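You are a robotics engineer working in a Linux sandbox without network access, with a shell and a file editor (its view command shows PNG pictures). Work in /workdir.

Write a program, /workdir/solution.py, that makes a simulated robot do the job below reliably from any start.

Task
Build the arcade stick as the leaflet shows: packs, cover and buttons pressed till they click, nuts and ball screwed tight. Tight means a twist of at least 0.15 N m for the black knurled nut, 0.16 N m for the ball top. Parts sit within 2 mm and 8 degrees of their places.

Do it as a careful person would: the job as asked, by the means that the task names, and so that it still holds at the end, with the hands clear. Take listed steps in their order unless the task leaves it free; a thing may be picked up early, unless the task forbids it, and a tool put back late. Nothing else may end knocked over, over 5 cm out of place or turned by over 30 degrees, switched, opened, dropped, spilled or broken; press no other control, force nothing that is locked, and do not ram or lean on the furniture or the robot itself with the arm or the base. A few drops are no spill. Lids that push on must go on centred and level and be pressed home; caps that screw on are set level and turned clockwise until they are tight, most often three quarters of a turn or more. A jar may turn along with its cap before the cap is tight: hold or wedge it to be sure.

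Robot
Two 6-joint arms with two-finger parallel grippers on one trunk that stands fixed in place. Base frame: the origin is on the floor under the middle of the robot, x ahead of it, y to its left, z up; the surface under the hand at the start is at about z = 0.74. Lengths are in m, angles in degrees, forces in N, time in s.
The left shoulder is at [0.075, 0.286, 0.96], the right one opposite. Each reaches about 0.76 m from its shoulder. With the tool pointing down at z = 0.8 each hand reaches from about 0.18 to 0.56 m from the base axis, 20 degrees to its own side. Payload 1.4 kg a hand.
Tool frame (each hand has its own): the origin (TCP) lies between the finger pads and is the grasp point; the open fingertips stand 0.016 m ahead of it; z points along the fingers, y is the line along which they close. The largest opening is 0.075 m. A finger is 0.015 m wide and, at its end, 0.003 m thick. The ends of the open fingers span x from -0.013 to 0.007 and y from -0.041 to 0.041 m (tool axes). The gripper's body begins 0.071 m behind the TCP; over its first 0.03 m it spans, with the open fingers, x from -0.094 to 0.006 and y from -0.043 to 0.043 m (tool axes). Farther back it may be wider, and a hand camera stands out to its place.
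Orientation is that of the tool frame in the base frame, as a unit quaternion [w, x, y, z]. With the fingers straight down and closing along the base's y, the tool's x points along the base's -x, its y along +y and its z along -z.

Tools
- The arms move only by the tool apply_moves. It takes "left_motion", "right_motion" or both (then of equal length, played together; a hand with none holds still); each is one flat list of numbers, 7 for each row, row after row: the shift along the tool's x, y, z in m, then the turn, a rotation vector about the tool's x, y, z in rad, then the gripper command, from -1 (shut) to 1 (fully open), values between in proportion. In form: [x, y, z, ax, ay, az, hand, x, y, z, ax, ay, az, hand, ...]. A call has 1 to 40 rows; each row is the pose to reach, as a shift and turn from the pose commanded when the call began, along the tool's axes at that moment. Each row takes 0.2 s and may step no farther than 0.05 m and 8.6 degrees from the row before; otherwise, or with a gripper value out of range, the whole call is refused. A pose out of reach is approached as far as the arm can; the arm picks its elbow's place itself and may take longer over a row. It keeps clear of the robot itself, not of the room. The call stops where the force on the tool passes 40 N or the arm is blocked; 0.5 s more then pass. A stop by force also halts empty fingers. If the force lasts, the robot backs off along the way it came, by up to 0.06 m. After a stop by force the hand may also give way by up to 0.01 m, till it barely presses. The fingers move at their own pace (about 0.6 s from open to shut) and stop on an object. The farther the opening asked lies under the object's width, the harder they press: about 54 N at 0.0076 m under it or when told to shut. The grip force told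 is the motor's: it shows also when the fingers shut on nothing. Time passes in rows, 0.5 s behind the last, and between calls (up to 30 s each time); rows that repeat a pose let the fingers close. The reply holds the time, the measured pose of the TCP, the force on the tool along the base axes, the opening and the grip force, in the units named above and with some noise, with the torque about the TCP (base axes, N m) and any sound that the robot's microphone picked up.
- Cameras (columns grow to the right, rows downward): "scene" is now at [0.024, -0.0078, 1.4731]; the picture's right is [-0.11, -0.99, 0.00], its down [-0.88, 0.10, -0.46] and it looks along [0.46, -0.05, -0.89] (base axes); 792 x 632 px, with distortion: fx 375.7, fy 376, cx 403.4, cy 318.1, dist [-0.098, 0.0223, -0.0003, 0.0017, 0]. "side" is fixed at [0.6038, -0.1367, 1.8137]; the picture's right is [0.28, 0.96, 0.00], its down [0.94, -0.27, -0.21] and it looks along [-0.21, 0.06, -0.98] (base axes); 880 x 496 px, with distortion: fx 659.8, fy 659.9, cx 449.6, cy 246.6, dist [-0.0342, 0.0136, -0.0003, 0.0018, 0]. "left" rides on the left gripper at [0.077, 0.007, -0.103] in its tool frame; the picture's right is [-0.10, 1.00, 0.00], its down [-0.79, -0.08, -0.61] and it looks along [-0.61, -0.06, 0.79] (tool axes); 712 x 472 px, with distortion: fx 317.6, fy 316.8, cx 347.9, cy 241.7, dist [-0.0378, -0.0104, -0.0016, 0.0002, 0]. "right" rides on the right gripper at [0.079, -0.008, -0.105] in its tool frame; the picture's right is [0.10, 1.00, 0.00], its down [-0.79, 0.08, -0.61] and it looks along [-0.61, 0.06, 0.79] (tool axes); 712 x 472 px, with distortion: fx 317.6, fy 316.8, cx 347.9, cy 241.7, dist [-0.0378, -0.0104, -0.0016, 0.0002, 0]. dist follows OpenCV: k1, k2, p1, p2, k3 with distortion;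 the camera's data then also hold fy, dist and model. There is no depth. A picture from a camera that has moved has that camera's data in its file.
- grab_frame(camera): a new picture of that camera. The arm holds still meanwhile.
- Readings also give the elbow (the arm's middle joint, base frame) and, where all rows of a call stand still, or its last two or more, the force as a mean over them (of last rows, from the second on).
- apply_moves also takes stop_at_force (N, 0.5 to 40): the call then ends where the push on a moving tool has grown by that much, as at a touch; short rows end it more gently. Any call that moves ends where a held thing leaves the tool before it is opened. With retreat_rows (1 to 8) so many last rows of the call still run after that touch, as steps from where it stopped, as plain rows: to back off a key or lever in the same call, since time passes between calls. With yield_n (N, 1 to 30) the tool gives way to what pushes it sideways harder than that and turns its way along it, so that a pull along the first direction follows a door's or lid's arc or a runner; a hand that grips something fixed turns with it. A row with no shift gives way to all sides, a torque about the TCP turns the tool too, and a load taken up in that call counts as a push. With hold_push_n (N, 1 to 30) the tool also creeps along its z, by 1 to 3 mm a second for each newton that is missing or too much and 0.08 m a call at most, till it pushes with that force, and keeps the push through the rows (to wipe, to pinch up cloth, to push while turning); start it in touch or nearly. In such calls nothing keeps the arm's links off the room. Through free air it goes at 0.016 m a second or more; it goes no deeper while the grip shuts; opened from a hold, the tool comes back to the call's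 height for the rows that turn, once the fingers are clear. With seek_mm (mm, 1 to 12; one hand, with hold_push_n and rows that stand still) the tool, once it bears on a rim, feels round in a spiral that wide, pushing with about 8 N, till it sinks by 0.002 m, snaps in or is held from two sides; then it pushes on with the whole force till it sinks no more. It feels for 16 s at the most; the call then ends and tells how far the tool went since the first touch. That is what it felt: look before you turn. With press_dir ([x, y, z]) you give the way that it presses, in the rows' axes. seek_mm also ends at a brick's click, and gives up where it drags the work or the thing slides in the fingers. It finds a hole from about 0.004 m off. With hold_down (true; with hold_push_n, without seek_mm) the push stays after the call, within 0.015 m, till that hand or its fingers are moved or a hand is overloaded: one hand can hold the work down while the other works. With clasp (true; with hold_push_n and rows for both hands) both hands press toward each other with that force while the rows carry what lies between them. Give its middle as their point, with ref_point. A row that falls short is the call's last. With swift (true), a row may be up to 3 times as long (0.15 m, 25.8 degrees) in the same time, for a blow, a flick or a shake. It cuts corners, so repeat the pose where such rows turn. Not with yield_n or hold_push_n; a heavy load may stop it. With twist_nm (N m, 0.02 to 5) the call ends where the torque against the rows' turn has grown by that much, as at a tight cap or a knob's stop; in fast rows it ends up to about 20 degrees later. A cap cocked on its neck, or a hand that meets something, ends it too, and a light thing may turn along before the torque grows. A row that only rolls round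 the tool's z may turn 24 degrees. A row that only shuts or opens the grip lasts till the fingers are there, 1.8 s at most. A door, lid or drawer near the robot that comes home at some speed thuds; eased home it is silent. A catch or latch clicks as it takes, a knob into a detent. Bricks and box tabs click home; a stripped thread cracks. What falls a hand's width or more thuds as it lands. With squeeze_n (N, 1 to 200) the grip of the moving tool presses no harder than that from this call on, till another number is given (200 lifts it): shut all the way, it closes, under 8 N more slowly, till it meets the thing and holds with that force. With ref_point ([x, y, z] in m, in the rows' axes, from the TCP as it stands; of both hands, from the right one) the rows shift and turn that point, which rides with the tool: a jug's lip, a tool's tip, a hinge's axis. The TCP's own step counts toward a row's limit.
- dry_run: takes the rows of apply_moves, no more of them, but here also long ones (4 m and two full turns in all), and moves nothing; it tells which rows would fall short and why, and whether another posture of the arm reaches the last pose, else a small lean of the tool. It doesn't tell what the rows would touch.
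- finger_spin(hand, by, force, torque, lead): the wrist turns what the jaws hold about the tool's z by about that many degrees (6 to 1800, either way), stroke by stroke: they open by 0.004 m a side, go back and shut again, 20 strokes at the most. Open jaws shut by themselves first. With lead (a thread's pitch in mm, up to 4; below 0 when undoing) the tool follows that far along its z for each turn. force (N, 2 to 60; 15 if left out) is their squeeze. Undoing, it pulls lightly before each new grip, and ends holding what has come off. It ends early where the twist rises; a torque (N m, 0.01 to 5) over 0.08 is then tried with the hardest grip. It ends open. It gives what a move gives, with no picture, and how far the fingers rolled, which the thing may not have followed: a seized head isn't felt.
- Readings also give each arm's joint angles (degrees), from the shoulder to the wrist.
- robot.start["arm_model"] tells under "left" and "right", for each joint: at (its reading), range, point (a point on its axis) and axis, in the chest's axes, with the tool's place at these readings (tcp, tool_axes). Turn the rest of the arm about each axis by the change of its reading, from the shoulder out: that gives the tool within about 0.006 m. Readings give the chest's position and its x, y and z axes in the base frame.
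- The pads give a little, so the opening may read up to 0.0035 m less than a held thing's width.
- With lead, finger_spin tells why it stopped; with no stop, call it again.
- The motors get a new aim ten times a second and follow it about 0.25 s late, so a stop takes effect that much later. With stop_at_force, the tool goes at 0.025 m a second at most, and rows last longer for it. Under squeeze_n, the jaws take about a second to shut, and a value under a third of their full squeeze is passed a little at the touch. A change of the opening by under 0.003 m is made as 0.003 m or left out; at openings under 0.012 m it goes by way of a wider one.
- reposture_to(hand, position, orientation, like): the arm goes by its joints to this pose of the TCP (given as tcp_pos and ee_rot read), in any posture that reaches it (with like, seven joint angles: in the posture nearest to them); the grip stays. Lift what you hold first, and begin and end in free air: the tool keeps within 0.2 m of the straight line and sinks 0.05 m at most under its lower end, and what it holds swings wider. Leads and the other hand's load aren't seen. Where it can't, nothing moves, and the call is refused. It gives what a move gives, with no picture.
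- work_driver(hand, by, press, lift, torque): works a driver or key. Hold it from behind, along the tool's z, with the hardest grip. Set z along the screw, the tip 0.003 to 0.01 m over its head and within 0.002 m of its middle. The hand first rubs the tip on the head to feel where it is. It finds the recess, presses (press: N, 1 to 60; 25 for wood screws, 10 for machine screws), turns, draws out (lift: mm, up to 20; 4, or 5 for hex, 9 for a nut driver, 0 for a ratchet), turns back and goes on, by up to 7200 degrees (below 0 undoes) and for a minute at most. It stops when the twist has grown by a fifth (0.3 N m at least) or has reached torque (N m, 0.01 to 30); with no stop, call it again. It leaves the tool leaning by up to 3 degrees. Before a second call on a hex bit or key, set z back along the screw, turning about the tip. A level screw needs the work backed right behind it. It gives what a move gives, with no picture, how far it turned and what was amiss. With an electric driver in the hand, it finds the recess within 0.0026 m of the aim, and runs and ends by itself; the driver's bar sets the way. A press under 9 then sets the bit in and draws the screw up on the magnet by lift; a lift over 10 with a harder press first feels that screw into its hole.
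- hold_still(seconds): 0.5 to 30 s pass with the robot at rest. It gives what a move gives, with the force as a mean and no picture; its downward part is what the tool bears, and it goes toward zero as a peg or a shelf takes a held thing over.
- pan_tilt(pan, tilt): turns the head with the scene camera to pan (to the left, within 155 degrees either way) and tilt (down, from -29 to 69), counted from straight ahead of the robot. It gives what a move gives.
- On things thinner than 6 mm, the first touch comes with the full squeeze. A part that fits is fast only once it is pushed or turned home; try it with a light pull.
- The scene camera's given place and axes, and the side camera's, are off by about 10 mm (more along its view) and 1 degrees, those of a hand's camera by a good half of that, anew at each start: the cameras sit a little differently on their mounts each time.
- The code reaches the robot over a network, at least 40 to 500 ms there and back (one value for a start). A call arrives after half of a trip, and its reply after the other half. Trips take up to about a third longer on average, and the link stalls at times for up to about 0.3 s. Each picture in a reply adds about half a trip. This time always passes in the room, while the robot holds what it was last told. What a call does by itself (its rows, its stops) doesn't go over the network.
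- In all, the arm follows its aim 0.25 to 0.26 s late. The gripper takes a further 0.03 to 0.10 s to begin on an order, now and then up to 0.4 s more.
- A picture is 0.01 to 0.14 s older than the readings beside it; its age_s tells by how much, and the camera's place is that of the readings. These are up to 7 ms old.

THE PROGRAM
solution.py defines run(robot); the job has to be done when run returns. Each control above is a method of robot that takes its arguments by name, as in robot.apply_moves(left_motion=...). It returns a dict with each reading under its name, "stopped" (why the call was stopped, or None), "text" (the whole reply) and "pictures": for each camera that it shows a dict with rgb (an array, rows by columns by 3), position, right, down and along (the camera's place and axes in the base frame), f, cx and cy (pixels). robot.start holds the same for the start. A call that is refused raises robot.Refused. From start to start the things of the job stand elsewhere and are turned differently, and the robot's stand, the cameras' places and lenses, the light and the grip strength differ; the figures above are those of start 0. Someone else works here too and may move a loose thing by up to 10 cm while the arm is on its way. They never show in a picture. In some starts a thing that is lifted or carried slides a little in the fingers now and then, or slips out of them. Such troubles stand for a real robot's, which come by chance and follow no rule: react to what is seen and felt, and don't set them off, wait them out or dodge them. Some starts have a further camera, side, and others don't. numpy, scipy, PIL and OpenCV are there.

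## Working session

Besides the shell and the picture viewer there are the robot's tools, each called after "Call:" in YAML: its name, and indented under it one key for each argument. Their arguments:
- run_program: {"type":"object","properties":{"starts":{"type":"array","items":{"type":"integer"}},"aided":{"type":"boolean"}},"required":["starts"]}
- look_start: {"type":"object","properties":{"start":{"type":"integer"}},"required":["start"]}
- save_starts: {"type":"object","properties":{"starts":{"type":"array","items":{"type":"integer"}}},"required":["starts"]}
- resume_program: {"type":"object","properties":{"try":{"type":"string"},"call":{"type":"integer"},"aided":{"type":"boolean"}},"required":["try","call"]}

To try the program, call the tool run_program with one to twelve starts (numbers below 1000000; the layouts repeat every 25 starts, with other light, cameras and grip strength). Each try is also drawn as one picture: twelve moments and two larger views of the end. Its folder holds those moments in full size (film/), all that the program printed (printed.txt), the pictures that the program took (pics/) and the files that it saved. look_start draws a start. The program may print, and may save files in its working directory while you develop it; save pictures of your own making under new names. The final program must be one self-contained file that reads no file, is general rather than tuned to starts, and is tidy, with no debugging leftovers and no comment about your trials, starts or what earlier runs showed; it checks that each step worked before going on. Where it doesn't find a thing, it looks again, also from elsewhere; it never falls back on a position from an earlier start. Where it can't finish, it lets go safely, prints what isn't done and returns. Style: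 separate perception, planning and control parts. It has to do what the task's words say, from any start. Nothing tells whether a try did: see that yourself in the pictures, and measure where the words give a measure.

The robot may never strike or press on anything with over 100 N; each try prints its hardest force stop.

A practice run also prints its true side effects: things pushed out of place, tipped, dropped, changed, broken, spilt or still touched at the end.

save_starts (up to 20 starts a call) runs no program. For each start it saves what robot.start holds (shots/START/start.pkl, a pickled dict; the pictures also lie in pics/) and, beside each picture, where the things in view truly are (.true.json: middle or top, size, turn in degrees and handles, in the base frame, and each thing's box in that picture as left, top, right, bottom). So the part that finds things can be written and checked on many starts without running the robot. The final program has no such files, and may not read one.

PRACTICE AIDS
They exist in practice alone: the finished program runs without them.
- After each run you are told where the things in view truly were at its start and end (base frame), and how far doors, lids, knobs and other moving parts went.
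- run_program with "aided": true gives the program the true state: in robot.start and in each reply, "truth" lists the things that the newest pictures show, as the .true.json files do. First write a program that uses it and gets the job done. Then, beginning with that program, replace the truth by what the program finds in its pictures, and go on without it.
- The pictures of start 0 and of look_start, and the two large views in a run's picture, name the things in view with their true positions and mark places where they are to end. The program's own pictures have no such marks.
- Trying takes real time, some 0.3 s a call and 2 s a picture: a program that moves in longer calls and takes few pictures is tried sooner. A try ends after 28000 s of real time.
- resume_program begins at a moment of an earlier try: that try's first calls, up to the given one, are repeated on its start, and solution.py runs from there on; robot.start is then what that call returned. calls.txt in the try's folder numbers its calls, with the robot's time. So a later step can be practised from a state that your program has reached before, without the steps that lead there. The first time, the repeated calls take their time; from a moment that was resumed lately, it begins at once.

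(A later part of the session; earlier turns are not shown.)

```bash
cd /workdir; wc -l src/*; cat src/i_planning.py
```

```text
   140 src/a_geometry.py
    74 src/b_arm.py
   145 src/c_shapes.py
   224 src/d_things.py
   209 src/e_pictures.py
   149 src/f_calibration.py
   140 src/g_world.py
   396 src/h_parts.py
   376 src/i_planning.py
   335 src/j_control.py
   179 src/k_scout.py
   222 src/l_job.py
  2589 total
# ======================================================================================================================
# Planning
# ======================================================================================================================

HOVER = 0.035
FINGER_GAP, RELEASE_GAP = 5 * MM, 2.5 * MM
AMPLE_ROOM = 0.02
REGRASP_COST = 6.0
STROKE_STEP, LONGEST_STROKE, STROKE_GAP = 5.0, 170, 7 * MM
PARKED = np.array([-40, 10, 90, 80, 90, -15.0])
TRUNK_PROBES = np.array([sphere for sphere in hand_spheres(0.06) if sphere[2] < -0.03 or sphere[2] > 0.012])


def room_for(frames, spheres, obstacles):
    """For each pose of a set of spheres: the least room beyond each obstacle's margin, and to anything but surfaces."""
    centres, radii = carry(frames, spheres[:, :3]).reshape(-1, 3), np.tile(spheres[:, 3], len(frames))
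    owners = np.repeat(np.arange(len(frames)), len(spheres))
    room, elbow_room = np.full((2, len(frames)), AMPLE_ROOM)
    if not len(frames):
        return room, elbow_room
    low, high = centres - radii[:, None], centres + radii[:, None]
    lowest, highest = low.min(0), high.max(0)
    for obstacle in obstacles:
        start, end = obstacle.low - obstacle.margin - AMPLE_ROOM, obstacle.high + obstacle.margin + AMPLE_ROOM
        if (lowest > end).any() or (highest < start).any():
            continue
        near = np.flatnonzero(low[:, 2] < end[2])
        near = near[((low[near] < end) & (high[near] > start)).all(1)]
        left = obstacle.shape.distance(carry(obstacle.inward, centres[near])) - radii[near] - obstacle.margin
        np.minimum.at(room, owners[near], left)
        if not obstacle.is_surface:
            np.minimum.at(elbow_room, owners[near], left)
    return room, elbow_room


def strain(joints):
    """A cost that grows toward the joints' ends and toward a stretched arm, and is infinite beyond them."""
    margins = np.minimum(joints - JOINT_LIMITS[:, 0], JOINT_LIMITS[:, 1] - joints)
    margins[..., 2] -= 22
    cost = (np.clip(1 - margins / 20, 0, None) ** 2).sum(-1)
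    return np.where(margins.min(-1) > 3, cost, np.inf)


def part_spheres(kind):
    corners = kind.shape.corners
    corners = corners[::3] if kind.is_round else np.vstack([corners, kind.shape.edges["point"][::4]])
    return np.c_[corners, np.full(len(corners), 1 * MM)]


@dataclass
class Choice:
    """A pose, or a run of poses, for a hand."""
    hand: str
    tool: np.ndarray
    cost: float


@dataclass
class Grasp(Choice):
    width: float
    opening: float
    is_rough: bool = False

    def is_like(self, hand, tools):
        distance, angle = gap(self.tool, tools)
        return (self.hand == hand) & (distance < 0.012) & (angle < 17)

    def cost_of_change(self, hand, tools):
        return np.where(self.is_like(hand, tools), gap(tools, self.tool)[1] / 30, 2.5)


def cost_of(choice):
    return choice.cost


class Planner:
    """Chooses poses and paths for one hand."""

    def __init__(self, world, calibration):
        self.world, self.calibration, self.hand = world, calibration, calibration.hand
        self.trunk = [Obstacle(CHEST, np.eye(4), 15 * MM), Obstacle(SHOULDER, pose(place=shoulder_of(self.hand)), 14 * MM)]

    def trunk_room(self, joints):
        return room_for(chain(self.hand, joints)[0], TRUNK_PROBES, self.trunk)[0]

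    def reach_costs(self, tools):
        joints = self.calibration.joints(tools, exact=False)
        costs = strain(joints)
        near = np.flatnonzero(np.isfinite(costs) & (place_of(tools @ shift(z=-0.1))[:, 0] < 0.32))
        room = self.trunk_room(joints[near])
        costs[near] += np.where(room > 0, np.clip(1 - room / 0.01, 0, None) ** 2, np.inf)
        return costs

    def pose_costs(self, tools, opening, obstacles, hover=HOVER):
        """What it costs to come down to each pose from above with the fingers that far apart."""
        costs = np.where(axis_of(tools)[:, 2] < -0.45, 0.0, np.inf)
        for lift in (0, hover):
            alive = np.flatnonzero(np.isfinite(costs))
            costs[alive] += self.reach_costs(moved(tools[alive], lift * Z)) / 2
        spheres = hand_spheres(opening)
        for lift, chosen in ((0, spheres[[0, 3, -1]]), (0, spheres), (hover / 2, spheres), (hover, spheres)):
            alive = np.flatnonzero(np.isfinite(costs))
            room, elbow_room = room_for(moved(tools[alive], lift * Z), chosen, obstacles)
            crowding = 3 * np.clip(1 - elbow_room / 0.008, 0, None) ** 2 * (chosen is spheres) / (1 + 2 * (lift > 0))
            costs[alive] += np.where(room > 0, crowding, np.inf)
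        return costs + (angle_between(axis_of(tools), -Z) / 35) ** 2 + 4 * axis_of(tools, 1)[:, 2] ** 2

    def grasp_costs(self, kind, frame, obstacles, grasps=None, widths=None, finger_gap=FINGER_GAP, stroke=0, favoured=None):
        """For each grasp of a part at this pose: the cost and the tool's pose at the best spin.

        The hand is to be able to turn the part clockwise from there by `stroke` spins. Poses like that of the
        `favoured` grasp are cheaper.
        """
        grasps, widths = (kind.grasps, kind.widths) if grasps is None else (grasps, widths)
        if kind.is_round and abs(frame[2, 2]) < 0.99:
            frame = frame @ turn(Z, np.arctan2(frame[2, 1], frame[2, 0]) / DEG)
        tools = (frame @ kind.spins)[:, None] @ grasps
        costs = np.empty(tools.shape[:2])
        for width in np.unique(widths):
            chosen = widths == width
            costs[:, chosen] = self.pose_costs(tools[:, chosen].reshape(-1, 4, 4), width + 2 * finger_gap,
                                               obstacles).reshape(len(tools), -1)
        costs = np.mean([np.roll(costs, spins, 0) for spins in range(stroke + 1)], 0)
        if favoured is not None:
            costs += favoured.cost_of_change(self.hand, tools)
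        best, columns = costs.argmin(0), np.arange(len(grasps))
        return costs[best, columns], tools[best, columns]

    def rough_grasp(self, part, favoured=None):
        """A grasp that may shut askew and turn the part. It will do to bring the part to a better place."""
        yaw, pitch, roll, bite = grid(np.arange(0, 360, 7.5), np.arange(-45, 61, 7.5), (-12, 0, 12), (4, 2, 0.5)).T
        kind, attitudes = part.kind, tool_pose(np.zeros(3), yaw, pitch) @ turn(X, roll)
        corners, closings = carry(part.frame, kind.shape.corners), axis_of(attitudes, 1)
        along = closings @ corners.T
        touched = [side * along > (side * along).max(1, keepdims=True) - 1 * MM for side in (1, -1)]
        middles = np.mean([chosen @ corners / chosen.sum(1, keepdims=True) for chosen in touched], 0)
        tools = moved(attitudes, middles) @ shift(0.3 * bite * MM, 0, bite * MM - FINGERTIP)
        proper = np.unique(axis_of(products(part.frame @ kind.spins, kind.grasps), 1).round(3), axis=0)
        costs = np.arccos(abs(closings @ unit(proper).T).max(1).clip(0, 1)) / DEG / 12 + (4 - bite) / 2
        openings = np.ceil(np.ptp(along, axis=1) / MM + 7) * MM
        costs[openings > FULL_OPENING] = np.inf
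        for opening in np.unique(openings[np.isfinite(costs)]):
            costs[openings == opening] += self.pose_costs(tools[openings == opening], opening, self.world.obstacles(self.hand, part))
        if favoured is not None:
            costs += favoured.cost_of_change(self.hand, tools)
        best = costs.argmin()
        return Grasp(self.hand, tools[best], costs[best], np.ptp(along[best]), openings[best], is_rough=True)

    def raised(self, joints, lift):
        """The posture that much higher: straight up where that is in reach, else tipped back at the shoulder."""
        tool = chain(self.hand, joints)[0]
        higher = solve_joints(self.hand, moved(tool, lift * Z))
        if strain(higher) < strain(joints) + 0.5:
            return higher
        return joints - np.eye(6)[1] * lift / max(0.2, norm((place_of(tool) - shoulder_of(self.hand))[:2])) / DEG

    def path(self, start, goal, spheres, but=None):
        """Joint postures from one to another, over whatever lies between."""
        obstacles, best = self.world.obstacles(self.hand, but), None
        for lift in (0, 0.02, 0.04, 0.06, 0.09, 0.12, 0.16, 0.2):
            first, last = self.raised(start, lift), self.raised(goal, lift)
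            count = int(abs(last - first).max() / 1.5) + 2
            postures = np.linspace(first, last, count)
            room = np.minimum(room_for(self.calibration.tool(postures), spheres, obstacles)[0], self.trunk_room(postures) + 0.01)
            wanted = np.minimum(0.015, np.minimum(room[0] + 0.002 * np.arange(count), room[-1] + 0.002 * np.arange(count)[::-1]))
            shortfall = (np.maximum(wanted, 0.004) - 0.001 - room).max()
            if best is None or shortfall < best[0]:
                best = shortfall, lift, first, last
            if shortfall <= 0:
                break
        _, lift, first, last = best
        return [first, last, goal] if lift else [goal]

    def practice_views(self, joints, count):
        """Postures that differ widely and all show the case, in a handy order."""
        yaw, pitch, lean, side, distance = grid(np.arange(0, 360, 20), range(-20, 51, 14), (-22, 0, 22), (-0.08, 0, 0.08), (0.2, 0.26)).T
        attitudes, eye = tool_pose(np.zeros(3), yaw, pitch) @ turn(X, lean), place_of(self.calibration.mount())
        sights = eye + np.outer(distance, [-np.sin(17 * DEG), 0, np.cos(17 * DEG)])
        targets = carry(self.world.case, np.outer(side, Y) - 0.01 * X)
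        tools = moved(attitudes, targets - (attitudes[:, :3, :3] @ sights[..., None])[..., 0])
        postures = self.calibration.joints(tools, exact=False)
        usable = (self.reach_costs(tools) < 0.5) & (angle_between(place_of(tools @ pose(place=eye)) - targets, Z) < 42)
        spheres = hand_spheres(FULL_OPENING) + [0, 0, 0, 0.02]
        postures = postures[usable][room_for(tools[usable], spheres, self.world.obstacles(self.hand))[0] > 0.015]
        scaled = postures / [20, 25, 25, 30, 15, 60]
        chosen = [norm(scaled - scaled.mean(0)).argmin()]
        while len(chosen) < count:
            chosen.append(norm(scaled[:, None] - scaled[chosen]).min(1).argmax())
        tour = [joints]
        while chosen:
            tour.append(postures[chosen.pop(int(abs(postures[chosen] - tour[-1]).max(1).argmin()))])
        return tour[1:]

    def cheapest_with_room(self, tools, costs, joints, spheres, room, but=None):
        """The poses in reach that leave this much room, cheapest first, and their costs with the way there."""
        costs = costs + self.reach_costs(tools)
        costs += np.nan_to_num(abs(self.calibration.joints(tools, exact=False) - joints).max(1)) / 120
        order = np.argsort(costs)[:min(400, np.isfinite(costs).sum())]
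        order = order[room_for(tools[order], spheres, self.world.obstacles(self.hand, but))[0] > room]
        return tools[order], costs[order]

    def viewpoint(self, target, joints, distance, slant, toward=Z, avoid=(), but=None):
        """A pose from which the hand's camera sees a point at a slant to `toward`, and not as the eyes in `avoid` did."""
        yaw, pitch, ahead, scale = grid(np.arange(0, 360, 15), np.arange(-22.5, 76, 7.5), (9, 17, 25), (1, 1.25, 1.6)).T
        attitudes, eye = tool_pose(np.zeros(3), yaw, pitch), place_of(self.calibration.mount())
        sights = eye + (distance * scale)[:, None] * np.c_[-np.sin(ahead * DEG), 0 * ahead, np.cos(ahead * DEG)]
        tools = moved(attitudes, target - (attitudes[:, :3, :3] @ sights[..., None])[..., 0])
        backs = place_of(tools @ pose(place=eye)) - target
        costs = ((angle_between(backs, toward) - slant) / 15) ** 2 + 3 * (scale - 1) + abs(ahead - 17) / 40
        for other in avoid:
            costs += 6 * np.exp(-(angle_between(backs, other - target) / 35) ** 2)
        tools, costs = self.cheapest_with_room(tools, costs, joints, hand_spheres(FULL_OPENING), 0.012, but)
        if not len(tools):
            return Choice(self.hand, None, np.inf)
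        lines = target + (place_of(tools @ pose(place=eye))[:, None] - target) * np.linspace(0.08, 0.9, 14)[:, None]
        room = room_for(pose(place=lines.reshape(-1, 3)), np.zeros((1, 4)), self.world.obstacles(self.hand, but) + self.trunk)[0]
        costs += 8 * np.clip(1 - room.reshape(-1, 14).min(1) / 0.008, 0, 2)
        return Choice(self.hand, tools[costs.argmin()], costs.min())

    def showing_pose(self, in_hand, joints, spheres):
        """A pose, low in front of the robot, in which the underside of a held part faces the other arm."""
        side = SIDES[self.hand]
        x, z, yaw, pitch, roll = grid((0.3, 0.36), (0.87, 0.9), range(0, 360, 15), range(15, 91, 15), range(-90, 181, 45)).T
        tools = tool_pose(np.c_[x, np.full(len(x), 0.03 * side), z], yaw, pitch) @ turn(Z, roll)
        costs = (angle_between(-axis_of(tools @ in_hand), [0, -side, -0.25]) / 15) ** 2 + z / 0.05
        costs[axis_of(tools)[:, 1] * side > 0.1] = np.inf
        tools, costs = self.cheapest_with_room(tools, costs, joints, spheres, 0.015)
        return Choice(self.hand, tools[costs.argmin()], costs.min()) if len(tools) else Choice(self.hand, None, np.inf)

    def pressing_pose(self, part, joints):
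        """A pose in which the shut fingertips touch the middle of a part's top."""
        top = place_of(part.frame) + part.kind.shape.corners[:, 2].max() * Z
        tools = tool_pose(top, *grid(np.arange(0, 360, 15), np.arange(-45, 46, 7.5)).T) @ shift(0, 0, -FINGERTIP)
        costs = self.pose_costs(moved(tools, 4 * MM * Z), 0, self.world.obstacles(self.hand, part), 0.02)
        costs += (angle_between(axis_of(tools), -Z) / 20) ** 2
        costs += np.nan_to_num(abs(self.calibration.joints(tools, exact=False) - joints).max(1)) / 60
        return Choice(self.hand, tools[costs.argmin()], costs.min())

    def turning_costs(self, tools, opening, part):
        """The fingertips may pass things closely; the rest of the hand swings wider and is given more room."""
        spheres = hand_spheres(opening)
        spheres[:, 3] += np.interp(spheres[:, 2], (-8 * MM, 10 * MM), (3 * MM, -1 * MM))
        room = room_for(tools, spheres, self.world.obstacles(self.hand, part))[0]
        return np.where(room > 0, self.reach_costs(tools), np.inf)

    def first_stroke(self, part, frame, in_hand, opening):
        """The poses through which a part that is at `frame` can be turned clockwise in the grasp that brought it."""
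        tools = frame @ turn(Z, -np.arange(0, 220, STROKE_STEP)) @ inverse(in_hand)
        return tools[:max(2, np.argmin(np.r_[np.isfinite(self.turning_costs(tools, opening, part)), False]))]

    def best_stroke(self, part, thread):
        """The poses of a clockwise sweep of the fingers round a mounted part, where there is most room for it."""
        best, point = Choice(self.hand, None, np.inf), place_of(part.frame) + thread.height * MM * Z
        for lean in (0, 7.5, -7.5, 15, -15, 22.5, -22.5, 30, -30, 37.5):
            tools = pose(place=point) @ turn(Z, -np.arange(0, 720, STROKE_STEP)) @ pinch(thread.bite, 180 - lean)
            costs = self.turning_costs(tools, thread.width * MM + 2 * STROKE_GAP, part) + self.reach_costs(moved(tools, 0.025 * Z))
            edges = np.flatnonzero(np.diff(np.r_[False, np.isfinite(costs), False])).reshape(-1, 2)
            for start, end in edges[np.diff(edges)[:, 0] > 5]:
                cost = 1000 / (STROKE_STEP * (end - start - 1)) + costs[start:end].mean() / 2 + abs(lean) / 15
                spare = max(0, int(end - start - LONGEST_STROKE / STROKE_STEP) // 2)
                best = min(best, Choice(self.hand, tools[start + spare:end - spare], cost), key=cost_of)
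        return best


class Route:
    """How a part gets to its seat: at once, or by being set down on the mat and taken again in another grasp."""

    def __init__(self, world, planners, part, step):
        self.world, self.planners, self.part, self.kind, self.step = world, planners, part, part.kind, step
        self.seat_costs, self.stations, self.tables, self.values = {}, None, {}, None

    def obstacles(self, hand):
        return self.world.obstacles(hand, self.part)

    def at_seat(self, hand, grasps=None, widths=None):
        stroke = 3 if isinstance(self.step.fastening, Thread) else 0
        costs, tools = map(np.array, zip(*[
            self.planners[hand].grasp_costs(self.kind, self.world.case @ arrival, self.obstacles(hand), grasps, widths,
                                            RELEASE_GAP, stroke) for arrival in self.step.arrivals()]))
        costs = 1.5 * costs + np.array(self.step.tilts)[:, None] / 3
        best, columns = costs.argmin(0), np.arange(costs.shape[1])
        return costs[best, columns], tools[best, columns]

    def free_spots(self):
        """Roomy places on the mat, within easy reach of either hand or of both."""
        half = self.kind.shape.corners.max(0)[:2].min()
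        spots = grid(*(np.arange(low + half + 0.012, high - half - 0.011, 0.012) for low, high in MAT_AREA.T), [0.0])
        spots = carry(self.world.bench, spots) * [1, 1, 0] + (MAT_TOP + 0.004) * Z
        upright = [obstacle for obstacle in self.world.obstacles(but=self.part) if obstacle.shape not in (MAT, TABLE)]
        room = np.min([obstacle.shape.distance(carry(obstacle.inward, spots)) for obstacle in upright], 0) - half
        base = np.where(room > 0.012, 3 * np.clip(1 - room / 0.05, 0, None) ** 2, np.inf)
        base += norm(spots - place_of(self.part.frame)) + norm(spots - place_of(self.world.case @ self.step.seat))
        reach = [((norm((spots - shoulder_of(hand))[:, :2]) - 0.4) / 0.08) ** 2 for hand in SIDES]
        chosen = []
        for costs in (sum(reach), *reach, sum(reach), *reach):
            costs = costs + base + sum(np.where(norm(spots - spot) < 0.06, np.inf, 0) for spot in chosen)
            if np.isfinite(costs.min()):
                chosen.append(spots[costs.argmin()])
        return chosen

    def find_stations(self):
        """Resting poses on the mat, each with what is left to do from there."""
        kind, frames, risks = self.kind, [], []
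        overturned = angle_between(axis_of(self.part.frame), Z) > 15
        for spot, (index, rest) in itertools.product(self.free_spots(), enumerate(kind.rests)):
            up = axis_of(rest)[2]
            if index == 0 or overturned and up > -0.99:
                yaws = [0] if index == 0 and kind.is_round else np.arange(0, kind.period if index == 0 else 360, 30)
                frames += [self.world.resting(kind, turn(Z, yaw) @ rest, spot) for yaw in yaws]
                risks += [1.5 * bool(index)] * len(yaws)
        frames, risks = np.reshape(frames, (-1, 4, 4)), np.array(risks)
        fits = room_for(frames, part_spheres(kind), self.world.obstacles(but=self.part))[1] > 0.005
        fits &= room_for(moved(frames, 0.01 * Z), part_spheres(kind), self.world.obstacles(but=self.part))[0] > 0.005
        self.stations, risks = frames[fits], risks[fits]
        self.tables = {hand: np.reshape([planner.grasp_costs(kind, frame, self.obstacles(hand))[0] for frame in self.stations],
                                        (-1, len(kind.grasps))) for hand, planner in self.planners.items()}
        self.values = np.full(len(self.stations), np.inf)
        for _ in range(4):
            self.values = REGRASP_COST + risks + np.min([(table + kind.costs + self.costs_to_go(hand)).min(1)
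                                                         for hand, table in self.tables.items()], 0)

    def costs_to_go(self, hand):
        if hand not in self.seat_costs:
            self.seat_costs[hand] = self.at_seat(hand)[0]
        if self.stations is None or not len(self.stations):
            return self.seat_costs[hand]
        return np.minimum(self.seat_costs[hand], (self.tables[hand] + self.values[:, None]).min(0))

    def grasp(self, favoured=None):
        """The best first grasp, or None. Where none fits, the fingers open less, or take the part roughly."""
        for finger_gap in () if favoured and favoured.is_rough else (FINGER_GAP, RELEASE_GAP):
            picks = [(hand, *planner.grasp_costs(self.kind, self.part.frame, self.obstacles(hand), finger_gap=finger_gap, favoured=favoured))
                     for hand, planner in self.planners.items()]
            picks = [pick for pick in picks if np.isfinite(pick[1]).any()]
            while picks:
                best = min((self.best_of(*pick, finger_gap) for pick in picks), key=cost_of)
                if best.cost < REGRASP_COST + 1 or self.stations is not None:
                    if np.isfinite(best.cost):
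                        return best
                    break
                self.find_stations()
        best = min((planner.rough_grasp(self.part, favoured) for planner in self.planners.values()), key=cost_of)
        return best if np.isfinite(best.cost) else None

    def best_of(self, hand, costs, tools, finger_gap):
        """Of one hand's grasps, the one with the cheapest way on."""
        costs = costs + self.kind.costs + self.costs_to_go(hand)
        best = costs.argmin()
        width = self.kind.widths[best]
        return Grasp(hand, tools[best], costs[best], width, width + 2 * finger_gap)

    def to_seat(self, hand, grasp, width):
        (cost,), (tool,) = self.at_seat(hand, grasp[None], np.array([width]))
        return Choice(hand, tool, cost)

    def to_station(self, hand, grasp, width):
        if self.stations is None:
            self.find_stations()
        best = Choice(hand, None, np.inf)
        for frame, value in sorted(zip(self.stations, np.minimum(self.values, 100)), key=lambda item: item[1]):
            if value < best.cost:
                (cost,), (tool,) = self.planners[hand].grasp_costs(self.kind, moved(frame, 1.5 * MM * Z), self.obstacles(hand),
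                                                                   grasp[None], np.array([width]), RELEASE_GAP)
                best = min(best, Choice(hand, tool, cost + value), key=cost_of)
        return best

    def to_mat(self, hand, spheres):
        """A pose low over the mat in which to let go of the part, however it is held."""
        attitudes = tool_pose(np.zeros(3), *grid(np.arange(0, 360, 30), np.arange(-30, 46, 15)).T)
        depths = (spheres[:, 3] - carry(attitudes, spheres[:, :3])[..., 2]).max(1) + 2 * MM
        tools = products(pose(place=np.array(self.free_spots()) * [1, 1, 0] + MAT_TOP * Z), moved(attitudes, np.outer(depths, Z)))
        costs = self.planners[hand].reach_costs(tools) + angle_between(axis_of(tools), -Z) / 30
        costs[room_for(tools, spheres, self.obstacles(hand))[0] < 0] = np.inf
        return Choice(hand, tools[costs.argmin()], costs.min())
```

```bash
cd /workdir; cat src/j_control.py
```

```text
# ======================================================================================================================
# Control
# ======================================================================================================================

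STIFFNESS = np.array([80, 80, 80, 10, 10, 10]) * DEG
FRICTION = np.array([0.27, 0.9, 0.58, 0.66, 0.58, 0.38])
SAG = np.array([0.0, 0.15, 0.08, 0.06, 0.0, 0.02])
BACKLASH = 0.14
ROW_SHIFT, ROW_TURN, SWIFT_TURN, ROWS_PER_CALL = 0.048, 8.4, 20.0, 40
SHAKE = np.array([1, -1, 1, 1, 1, 1]) * FRICTION
FULL_SQUEEZE, MOST_PUSH = 200, 31
FREE_AIR = 0.93


def shaken(postures, first, last):
    """Aims that swing round the postures by some times the joints' friction, so that the joints don't stick."""
    swings = np.linspace(first, last, len(postures)) * (-1) ** np.arange(len(postures))
    return postures - SAG + swings[:, None] * SHAKE


def settling(posture):
    """Aims that bring the joints to rest right on a posture."""
    return [*shaken(np.tile(posture, (10, 1)), 1.9, 0.7), posture - SAG]


class Mishap(Exception):
    """Something did not go as planned, and the step has to be taken up again."""


class Arm:
    """Drives one arm by its joints. They are soft and they stick, so where they are differs from their aim."""

    def __init__(self, robot, hand):
        self.robot, self.hand, self.clicks = robot, hand, 0
        self.read(robot.start)
        self.aim, self.aim_known, self.opening_aim, self.travel = self.joints, False, FULL_OPENING, np.zeros(6)

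    def read(self, reply):
        """Takes the joint angles, and makes them finer by the tool's pose, which is told with more digits."""
        rough = np.delete(reply[f"{self.hand}_joint angles"], 2)
        rotation = Rotation.from_quat(np.roll(reply[f"{self.hand}_ee_rot"], -1)).as_matrix()
        miss = offset_of(pose(rotation, reply[f"{self.hand}_tcp_pos"]), chain(self.hand, rough)[0])
        weights = np.repeat([1 / 3e-5, 1 / 6e-4], 3)
        slopes = np.vstack([jacobian(self.hand, rough) * DEG * weights[:, None], np.eye(6) / 0.03])
        self.joints = rough + np.linalg.lstsq(slopes, np.r_[miss * weights, np.zeros(6)], rcond=None)[0]
        self.opening, self.reply = reply[f"{self.hand}_gripper_width"], reply
        self.clicks += any(line.startswith("heard") and ("snap" in line or "click" in line)
                           for line in reply.get("text", "").splitlines())

    def rows(self, aims, openings, most_turn):
        """The aims with their openings, in steps that are short enough for a row."""
        rows = [np.r_[self.aim, self.opening_aim]]
        for aim, opening in zip(aims, openings):
            for count in itertools.count(1):
                steps = np.linspace(rows[-1][:6], aim, count + 1)
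                tools = chain(self.hand, steps)[0]
                shifts, turns = gap(tools[:-1], tools[1:])
                if shifts.max() < ROW_SHIFT and turns.max() < most_turn:
                    break
            rows += [np.r_[step, np.clip(opening, 0, FULL_OPENING)] for step in steps[1:]]
        return np.array(rows[1:])

    def play(self, aims, opening=None, **options):
        """Goes through the aims with one opening, or with one for each; tells whether it got to the end."""
        if not np.isfinite(aims).all():
            raise Mishap(f"a pose is out of the {self.hand} arm's reach")
        openings = np.broadcast_to(self.opening_aim if opening is None else opening, len(aims))
        rows = self.rows(aims, openings, SWIFT_TURN if options.get("swift") else ROW_TURN)
        for chunk in np.split(rows, range(ROWS_PER_CALL, len(rows), ROWS_PER_CALL)):
            steps = untwist(inverse(chain(self.hand, self.aim)[0]) @ chain(self.hand, chunk[:, :6])[0])
            motion, joints = np.c_[steps, 2 * chunk[:, 6] / FULL_OPENING - 1].ravel().tolist(), self.joints
            self.read(self.robot.apply_moves(**{f"{self.hand}_motion": motion}, **options))
            note("play", hand=self.hand, aims=chunk, joints=self.joints, options=options, text=self.reply["text"], stopped=self.reply["stopped"])  # dev
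            self.aim, self.opening_aim = chunk[-1, :6], chunk[-1, 6]
            if self.reply["stopped"] or "out of reach" in self.reply["text"]:
                self.aim, self.aim_known = self.joints, False
                return False
            for aim in chunk[:, :6]:
                joints, before = np.clip(joints, aim - FRICTION, aim + FRICTION), joints
                self.travel = np.clip(self.travel + (joints - before) / BACKLASH, -1, 1)
        return True

    def follow(self, aims, opening=None, **options):
        if not self.play(aims, opening, **options):
            raise Mishap(f"the {self.hand} arm was stopped: {self.reply['stopped'] or 'out of reach'}")

    def find_aim(self):
        """Aims at where the arm is. Rows build on the last aim, so that small errors add up; this command does not."""
        posture = np.clip(self.joints, JOINT_LIMITS[:, 0] + 1, JOINT_LIMITS[:, 1] - 1)
        tool = chain(self.hand, posture)[0]
        quaternion = np.roll(Rotation.from_matrix(tool[:3, :3]).as_quat(), 1)
        try:
            self.read(self.robot.reposture_to(hand=self.hand, position=place_of(tool).tolist(),
                                              orientation=quaternion.tolist(), like=np.insert(posture, 2, 0).tolist()))
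        except self.robot.Refused as refusal:
            say("REFUSED", refusal)  # dev
            return
        note("find_aim", hand=self.hand, aims=posture[None], joints=self.joints, text=self.reply["text"], stopped=self.reply["stopped"])  # dev
        self.aim, self.aim_known = posture, True

    def lead(self, postures):
        """The aims that pull the joints through the postures against their friction."""
        steps = np.diff(np.vstack([self.joints, postures]), axis=0)
        heading, aims = np.zeros(6), []
        for posture, step in zip(postures, steps):
            heading = np.clip(heading + step / 0.3, -1, 1)
            aims.append(posture - SAG + FRICTION * heading)
        return np.array(aims)

    def bearing(self, posture, force):
        """The aim at which the tool, held up at `posture`, pushes down with a force."""
        return posture - force * jacobian(self.hand, posture)[2] / STIFFNESS


class Hand:
    """An arm with its camera and its calibration: it moves the fingers to where they truly are to be."""

    def __init__(self, robot, name, world):
        self.robot, self.name, self.world = robot, name, world
        self.arm = Arm(robot, name)
        picture, tool = Picture(robot.start["pictures"][name]), chain(name, self.arm.joints)[0]
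        self.calibration = Calibration(name, inverse(tool) @ picture.told)
        self.calibration.add_fingers(picture, fit_fingers(picture, tool, self.arm.opening))
        self.planner = Planner(world, self.calibration)
        self.correction = np.eye(4)
        self.part, self.in_hand, self.surety, self.width = None, np.eye(4), 0.0, 0.0

    @property
    def tool(self):
        return self.correction @ self.calibration.tool(self.arm.joints, self.arm.travel)

    @property
    def load(self):
        """The pose of the held part."""
        return self.tool @ self.in_hand

    def joints_at(self, tools):
        return self.calibration.joints(inverse(self.correction) @ tools) - self.calibration.terms[12:18] * self.arm.travel

    def spheres(self, opening=0.0):
        spheres = hand_spheres(max(self.arm.opening, opening))
        if self.part is None:
            return spheres
        load = part_spheres(self.part.kind)
        return np.vstack([spheres, np.c_[carry(self.in_hand, load[:, :3]), load[:, 3]]])

    def hulls(self):
        return [carry(self.tool, hull) for hull in hand_hulls(self.arm.opening)]

    def look(self, case_in_doubt=False):
        """A picture with its camera's true pose. What it shows of the case also improves the calibration, unless the
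        case turns out to have been pushed."""
        arm, calibration, world = self.arm, self.calibration, self.world
        picture = Picture(self.robot.grab_frame(camera=self.name)["pictures"][self.name])
        self.correction = np.eye(4)
        picture.camera = self.tool @ calibration.mount()
        picture.free = picture.without(self.hulls(), 3)
        if self.part is not None:
            self.part.frame = self.load
        free = picture.without(world.hulls(unchecked=False), 4)
        fit = fit_case(picture, free, world.case) if len(calibration.sightings) > 2 else None
        if fit is None and len(calibration.sightings) < 6:
            fit = fit_case(picture, free, search_case(picture, free, world.case, 0.06, range(-6, 7, 3), (-0.015, 0, 0.015)))
        elif case_in_doubt:
            fit = fit_case(picture, picture.free, search_case(picture, picture.free, world.case, 0.06, range(-20, 21, 2)))
            pushed = fit and pushed_case(fit, world.case)
            if pushed is not None:
                world.move_case(pushed)
        predicted = picture.camera  # dev
        if fit is not None:
            camera, covariance = camera_from_case(picture, fit, world.case)
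            calibration.add_camera(arm.joints, arm.travel, camera, covariance)
            expected = self.tool @ calibration.mount()
            picture.camera = nudged(expected, POSE_NOISE @ np.linalg.solve(POSE_NOISE + covariance, offset_of(camera, expected)))
            self.correction = picture.camera @ inverse(expected)
        picture.tool = self.tool
        note("look", picture=picture, hand=self.name, joints=arm.joints, travel=arm.travel, predicted=predicted, opening=arm.opening, seen=fit and (camera, covariance, fit.support, fit.count))  # dev
        return picture

    # Moves ------------------------------------------------------------------------------------------------------------

    def go_by_joints(self, goal, opening=None):
        """A free move, over whatever lies between; it pauses at the corners so as not to cut them."""
        if not np.isfinite(goal).all():
            raise Mishap(f"a pose is out of the {self.name} arm's reach")
        if not self.arm.aim_known:
            self.arm.find_aim()
        self.correction = np.eye(4)
        self.world.raised_hands.pop(self.name, None)
        corners = self.planner.path(self.arm.joints, goal, self.spheres(opening or 0), self.part)
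        self.arm.follow(np.repeat(corners, 2, 0), opening, swift=self.part is None)

    def go(self, tool, opening=None):
        self.go_by_joints(self.calibration.joints(tool), opening)

    def approach(self, tool, height, opening=None):
        """A free move to that high over a pose, ready for fine work."""
        self.go_by_joints(self.planner.raised(self.calibration.joints(tool), height), opening)
        self.arm.find_aim()

    def is_parked(self):
        return abs(self.arm.joints - PARKED).max() < 5

    def park(self):
        if not self.is_parked():
            self.go_by_joints(PARKED)

    def glide(self, *goals, opening=None, step=7 * MM, settle=False):
        """A slow move in straight lines."""
        tools = [self.tool]
        for goal in goals:
            distance, angle = gap(tools[-1], goal)
            count = int(max(distance / step, angle / 5)) + 1
            tools += list(between(tools[-1], goal, np.arange(1, count + 1) / count))
        postures = self.joints_at(np.array(tools[1:]))
        aims = self.arm.lead(postures)
        self.arm.follow([*aims[:-1], *settling(postures[-1])] if settle else aims, opening)

    def come_down(self, tool, height, opening):
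        """Comes down to a pose from that high over it, and makes sure that the fingers have got there."""
        for goals in ([moved(tool, height * Z), tool], [tool], [tool]):
            self.glide(*goals, opening=opening, settle=True)
            miss = offset_of(self.tool, tool)[:3]
            say("at grasp", offset_of(self.tool, tool) / PU)  # dev
            if abs(miss[2]) < 1.5 * MM and norm(miss[:2]) < 2.5 * MM or norm(miss) > 8 * MM:
                break
            self.arm.find_aim()
        if norm(miss) > 4 * MM:
            raise Mishap(f"something is in the way of the {self.name} hand")

    def rising(self, height):
        lifts = np.linspace(0, height, int(height / 0.012) + 2)[1:]
        return self.arm.lead(np.array([self.planner.raised(self.arm.joints, lift) for lift in lifts]))

    def rise(self, height=HOVER):
        self.arm.follow(self.rising(height))

    def grip(self, opening, **options):
        self.arm.play([self.arm.aim], opening, **options)

    # Handling a part --------------------------------------------------------------------------------------------------

    def pick(self, part, grasp):
        """Comes down from over a part, shuts on it, and lifts it."""
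        self.come_down(grasp.tool, 0.8 * HOVER, grasp.opening)
        in_hand = inverse(grasp.tool) @ part.frame
        in_hand = moved(in_hand, (carry(inverse(self.tool), place_of(part.frame)) - place_of(in_hand)) * [1, 0, 1])
        self.grip(0, squeeze_n=FULL_SQUEEZE)
        say("gripped", self.arm.opening, self.arm.reply[self.name + "_grasp_force"], grasp.width)  # dev
        self.in_hand, self.surety, self.width, part.views = in_hand, 0.0, grasp.width, []
        if grasp.is_rough:
            self.width = max(self.arm.opening + 1.5 * MM, 9 * MM)
        if not self.has_width():
            self.grip(grasp.opening)
            raise Mishap(f"the fingers missed the {part.kind.name}")
        self.part, part.state = part, "held"
        self.rise()

    def has_width(self):
        return -4.5 * MM < self.arm.opening - self.width < 2.5 * MM

    def check_hold(self):
        """Looks at how the part sits between the fingers; tells whether that is much as it was thought to."""
        if not self.has_width():
            raise Mishap(f"the {self.part.kind.name} has left the fingers")
        before = self.in_hand
        self.in_hand, self.surety = fit_held(self.look(), self.part.kind, before, self.surety)
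        distance, angle = gap(before, self.in_hand)
        return distance < 3 * MM and angle < 5

    def let_go(self, state, frame):
        part, self.part = self.part, None
        part.state, part.frame = state, frame
        self.grip(self.width + 2 * RELEASE_GAP)

    def lower(self, frame, top, bottom):
        """Shakes the held part down from one height over `frame` to another, so that it finds its way in."""
        postures = self.joints_at(moved(frame, np.outer(np.linspace(top, bottom, 16), Z)) @ inverse(self.in_hand))
        self.arm.follow([postures[0], *shaken(np.vstack([postures[:1]] * 4 + [postures]), 1.6, 1.6),
                         postures[-1] + 0.5 * FRICTION * np.sign(postures[-1] - postures[0])])

    def push(self, least, clicks):
        """Pushes down harder and harder till the arm has heard more than so many clicks, and eases off."""
        arm, touch = self.arm, self.arm.joints
        start = self.tool  # dev
        for force in [*np.arange(least, MOST_PUSH - 2, 5), MOST_PUSH]:
            if arm.clicks > clicks or not arm.play(np.linspace(arm.aim, arm.bearing(touch, force), 4)[1:]):
                break
            say("push", force, offset_of(self.tool, start) / PU, arm.reply[self.name + "_wrist_force"])  # dev
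        arm.play(np.linspace(arm.aim, (touch + arm.joints) / 2, 5)[1:])

    def is_held_down(self):
        """Tries with a light pull whether the held part is fast."""
        start, height = self.arm.joints, self.tool[2, 3]
        self.arm.play(self.rising(10 * MM))
        fast = self.tool[2, 3] - height < 5.5 * MM
        say("pull", (self.tool[2, 3] - height) / MM, self.arm.reply[self.name + "_wrist_force"])  # dev
        if fast:
            self.arm.play(np.linspace(self.arm.aim, start, 3)[1:])
        return fast

    def wind(self, tools):
        """Turns the held part through the poses under a light push."""
        self.arm.play([self.arm.bearing(aim, 3) for aim in self.arm.lead(self.joints_at(tools))])

    def stroke(self, tools, thread):
        """Goes back through the poses with the fingers open, shuts them, and turns.

        Gives the angle that the fingers turned, and whether the part withstood the twist.
        """
        arm, self.width = self.arm, thread.width * MM
        arm.find_aim()
        postures = self.joints_at(tools[np.linspace(0, len(tools) - 1, len(tools) // 4 + 2).round().astype(int)])
        back = postures[norm(postures - arm.joints).argmin()::-1]
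        going, turning = np.split(arm.lead(np.vstack([back, postures[[0, 0]], postures])), [len(back) + 3])
        arm.follow([arm.aim, *going], [self.width + 2 * STROKE_GAP] * len(going) + [0], swift=True, squeeze_n=thread.squeeze)
        if not self.has_width():
            raise Mishap("the fingers missed what they were to turn")
        start = offset_of(self.tool, tools[0])[:3] / MM  # dev
        through = arm.play(turning, swift=True, twist_nm=thread.twist)
        angle = STROKE_STEP * gap(tools, self.tool)[1].argmin()
        say("stroke", angle, through, "lag", arm.aim - arm.joints, arm.reply[self.name + "_ft_torque"], arm.reply[self.name + "_wrist_force"], arm.opening, start, offset_of(self.tool, tools[-1])[:3] / MM)  # dev
        return angle, not through

    def recover(self):
        """Gets clear after a mishap. A part that is no longer between the fingers will have to be looked for."""
        if self.part is not None:
            self.grip(0, squeeze_n=FULL_SQUEEZE)
            if not self.has_width():
                self.part.frame = self.load
                self.world.lose(self.part)
                self.part = None
        if self.part is None:
            self.grip(self.arm.opening + 2 * RELEASE_GAP)
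        self.arm.play(self.rising(np.clip(FREE_AIR - self.tool[2, 3], 0, 0.045)))
```

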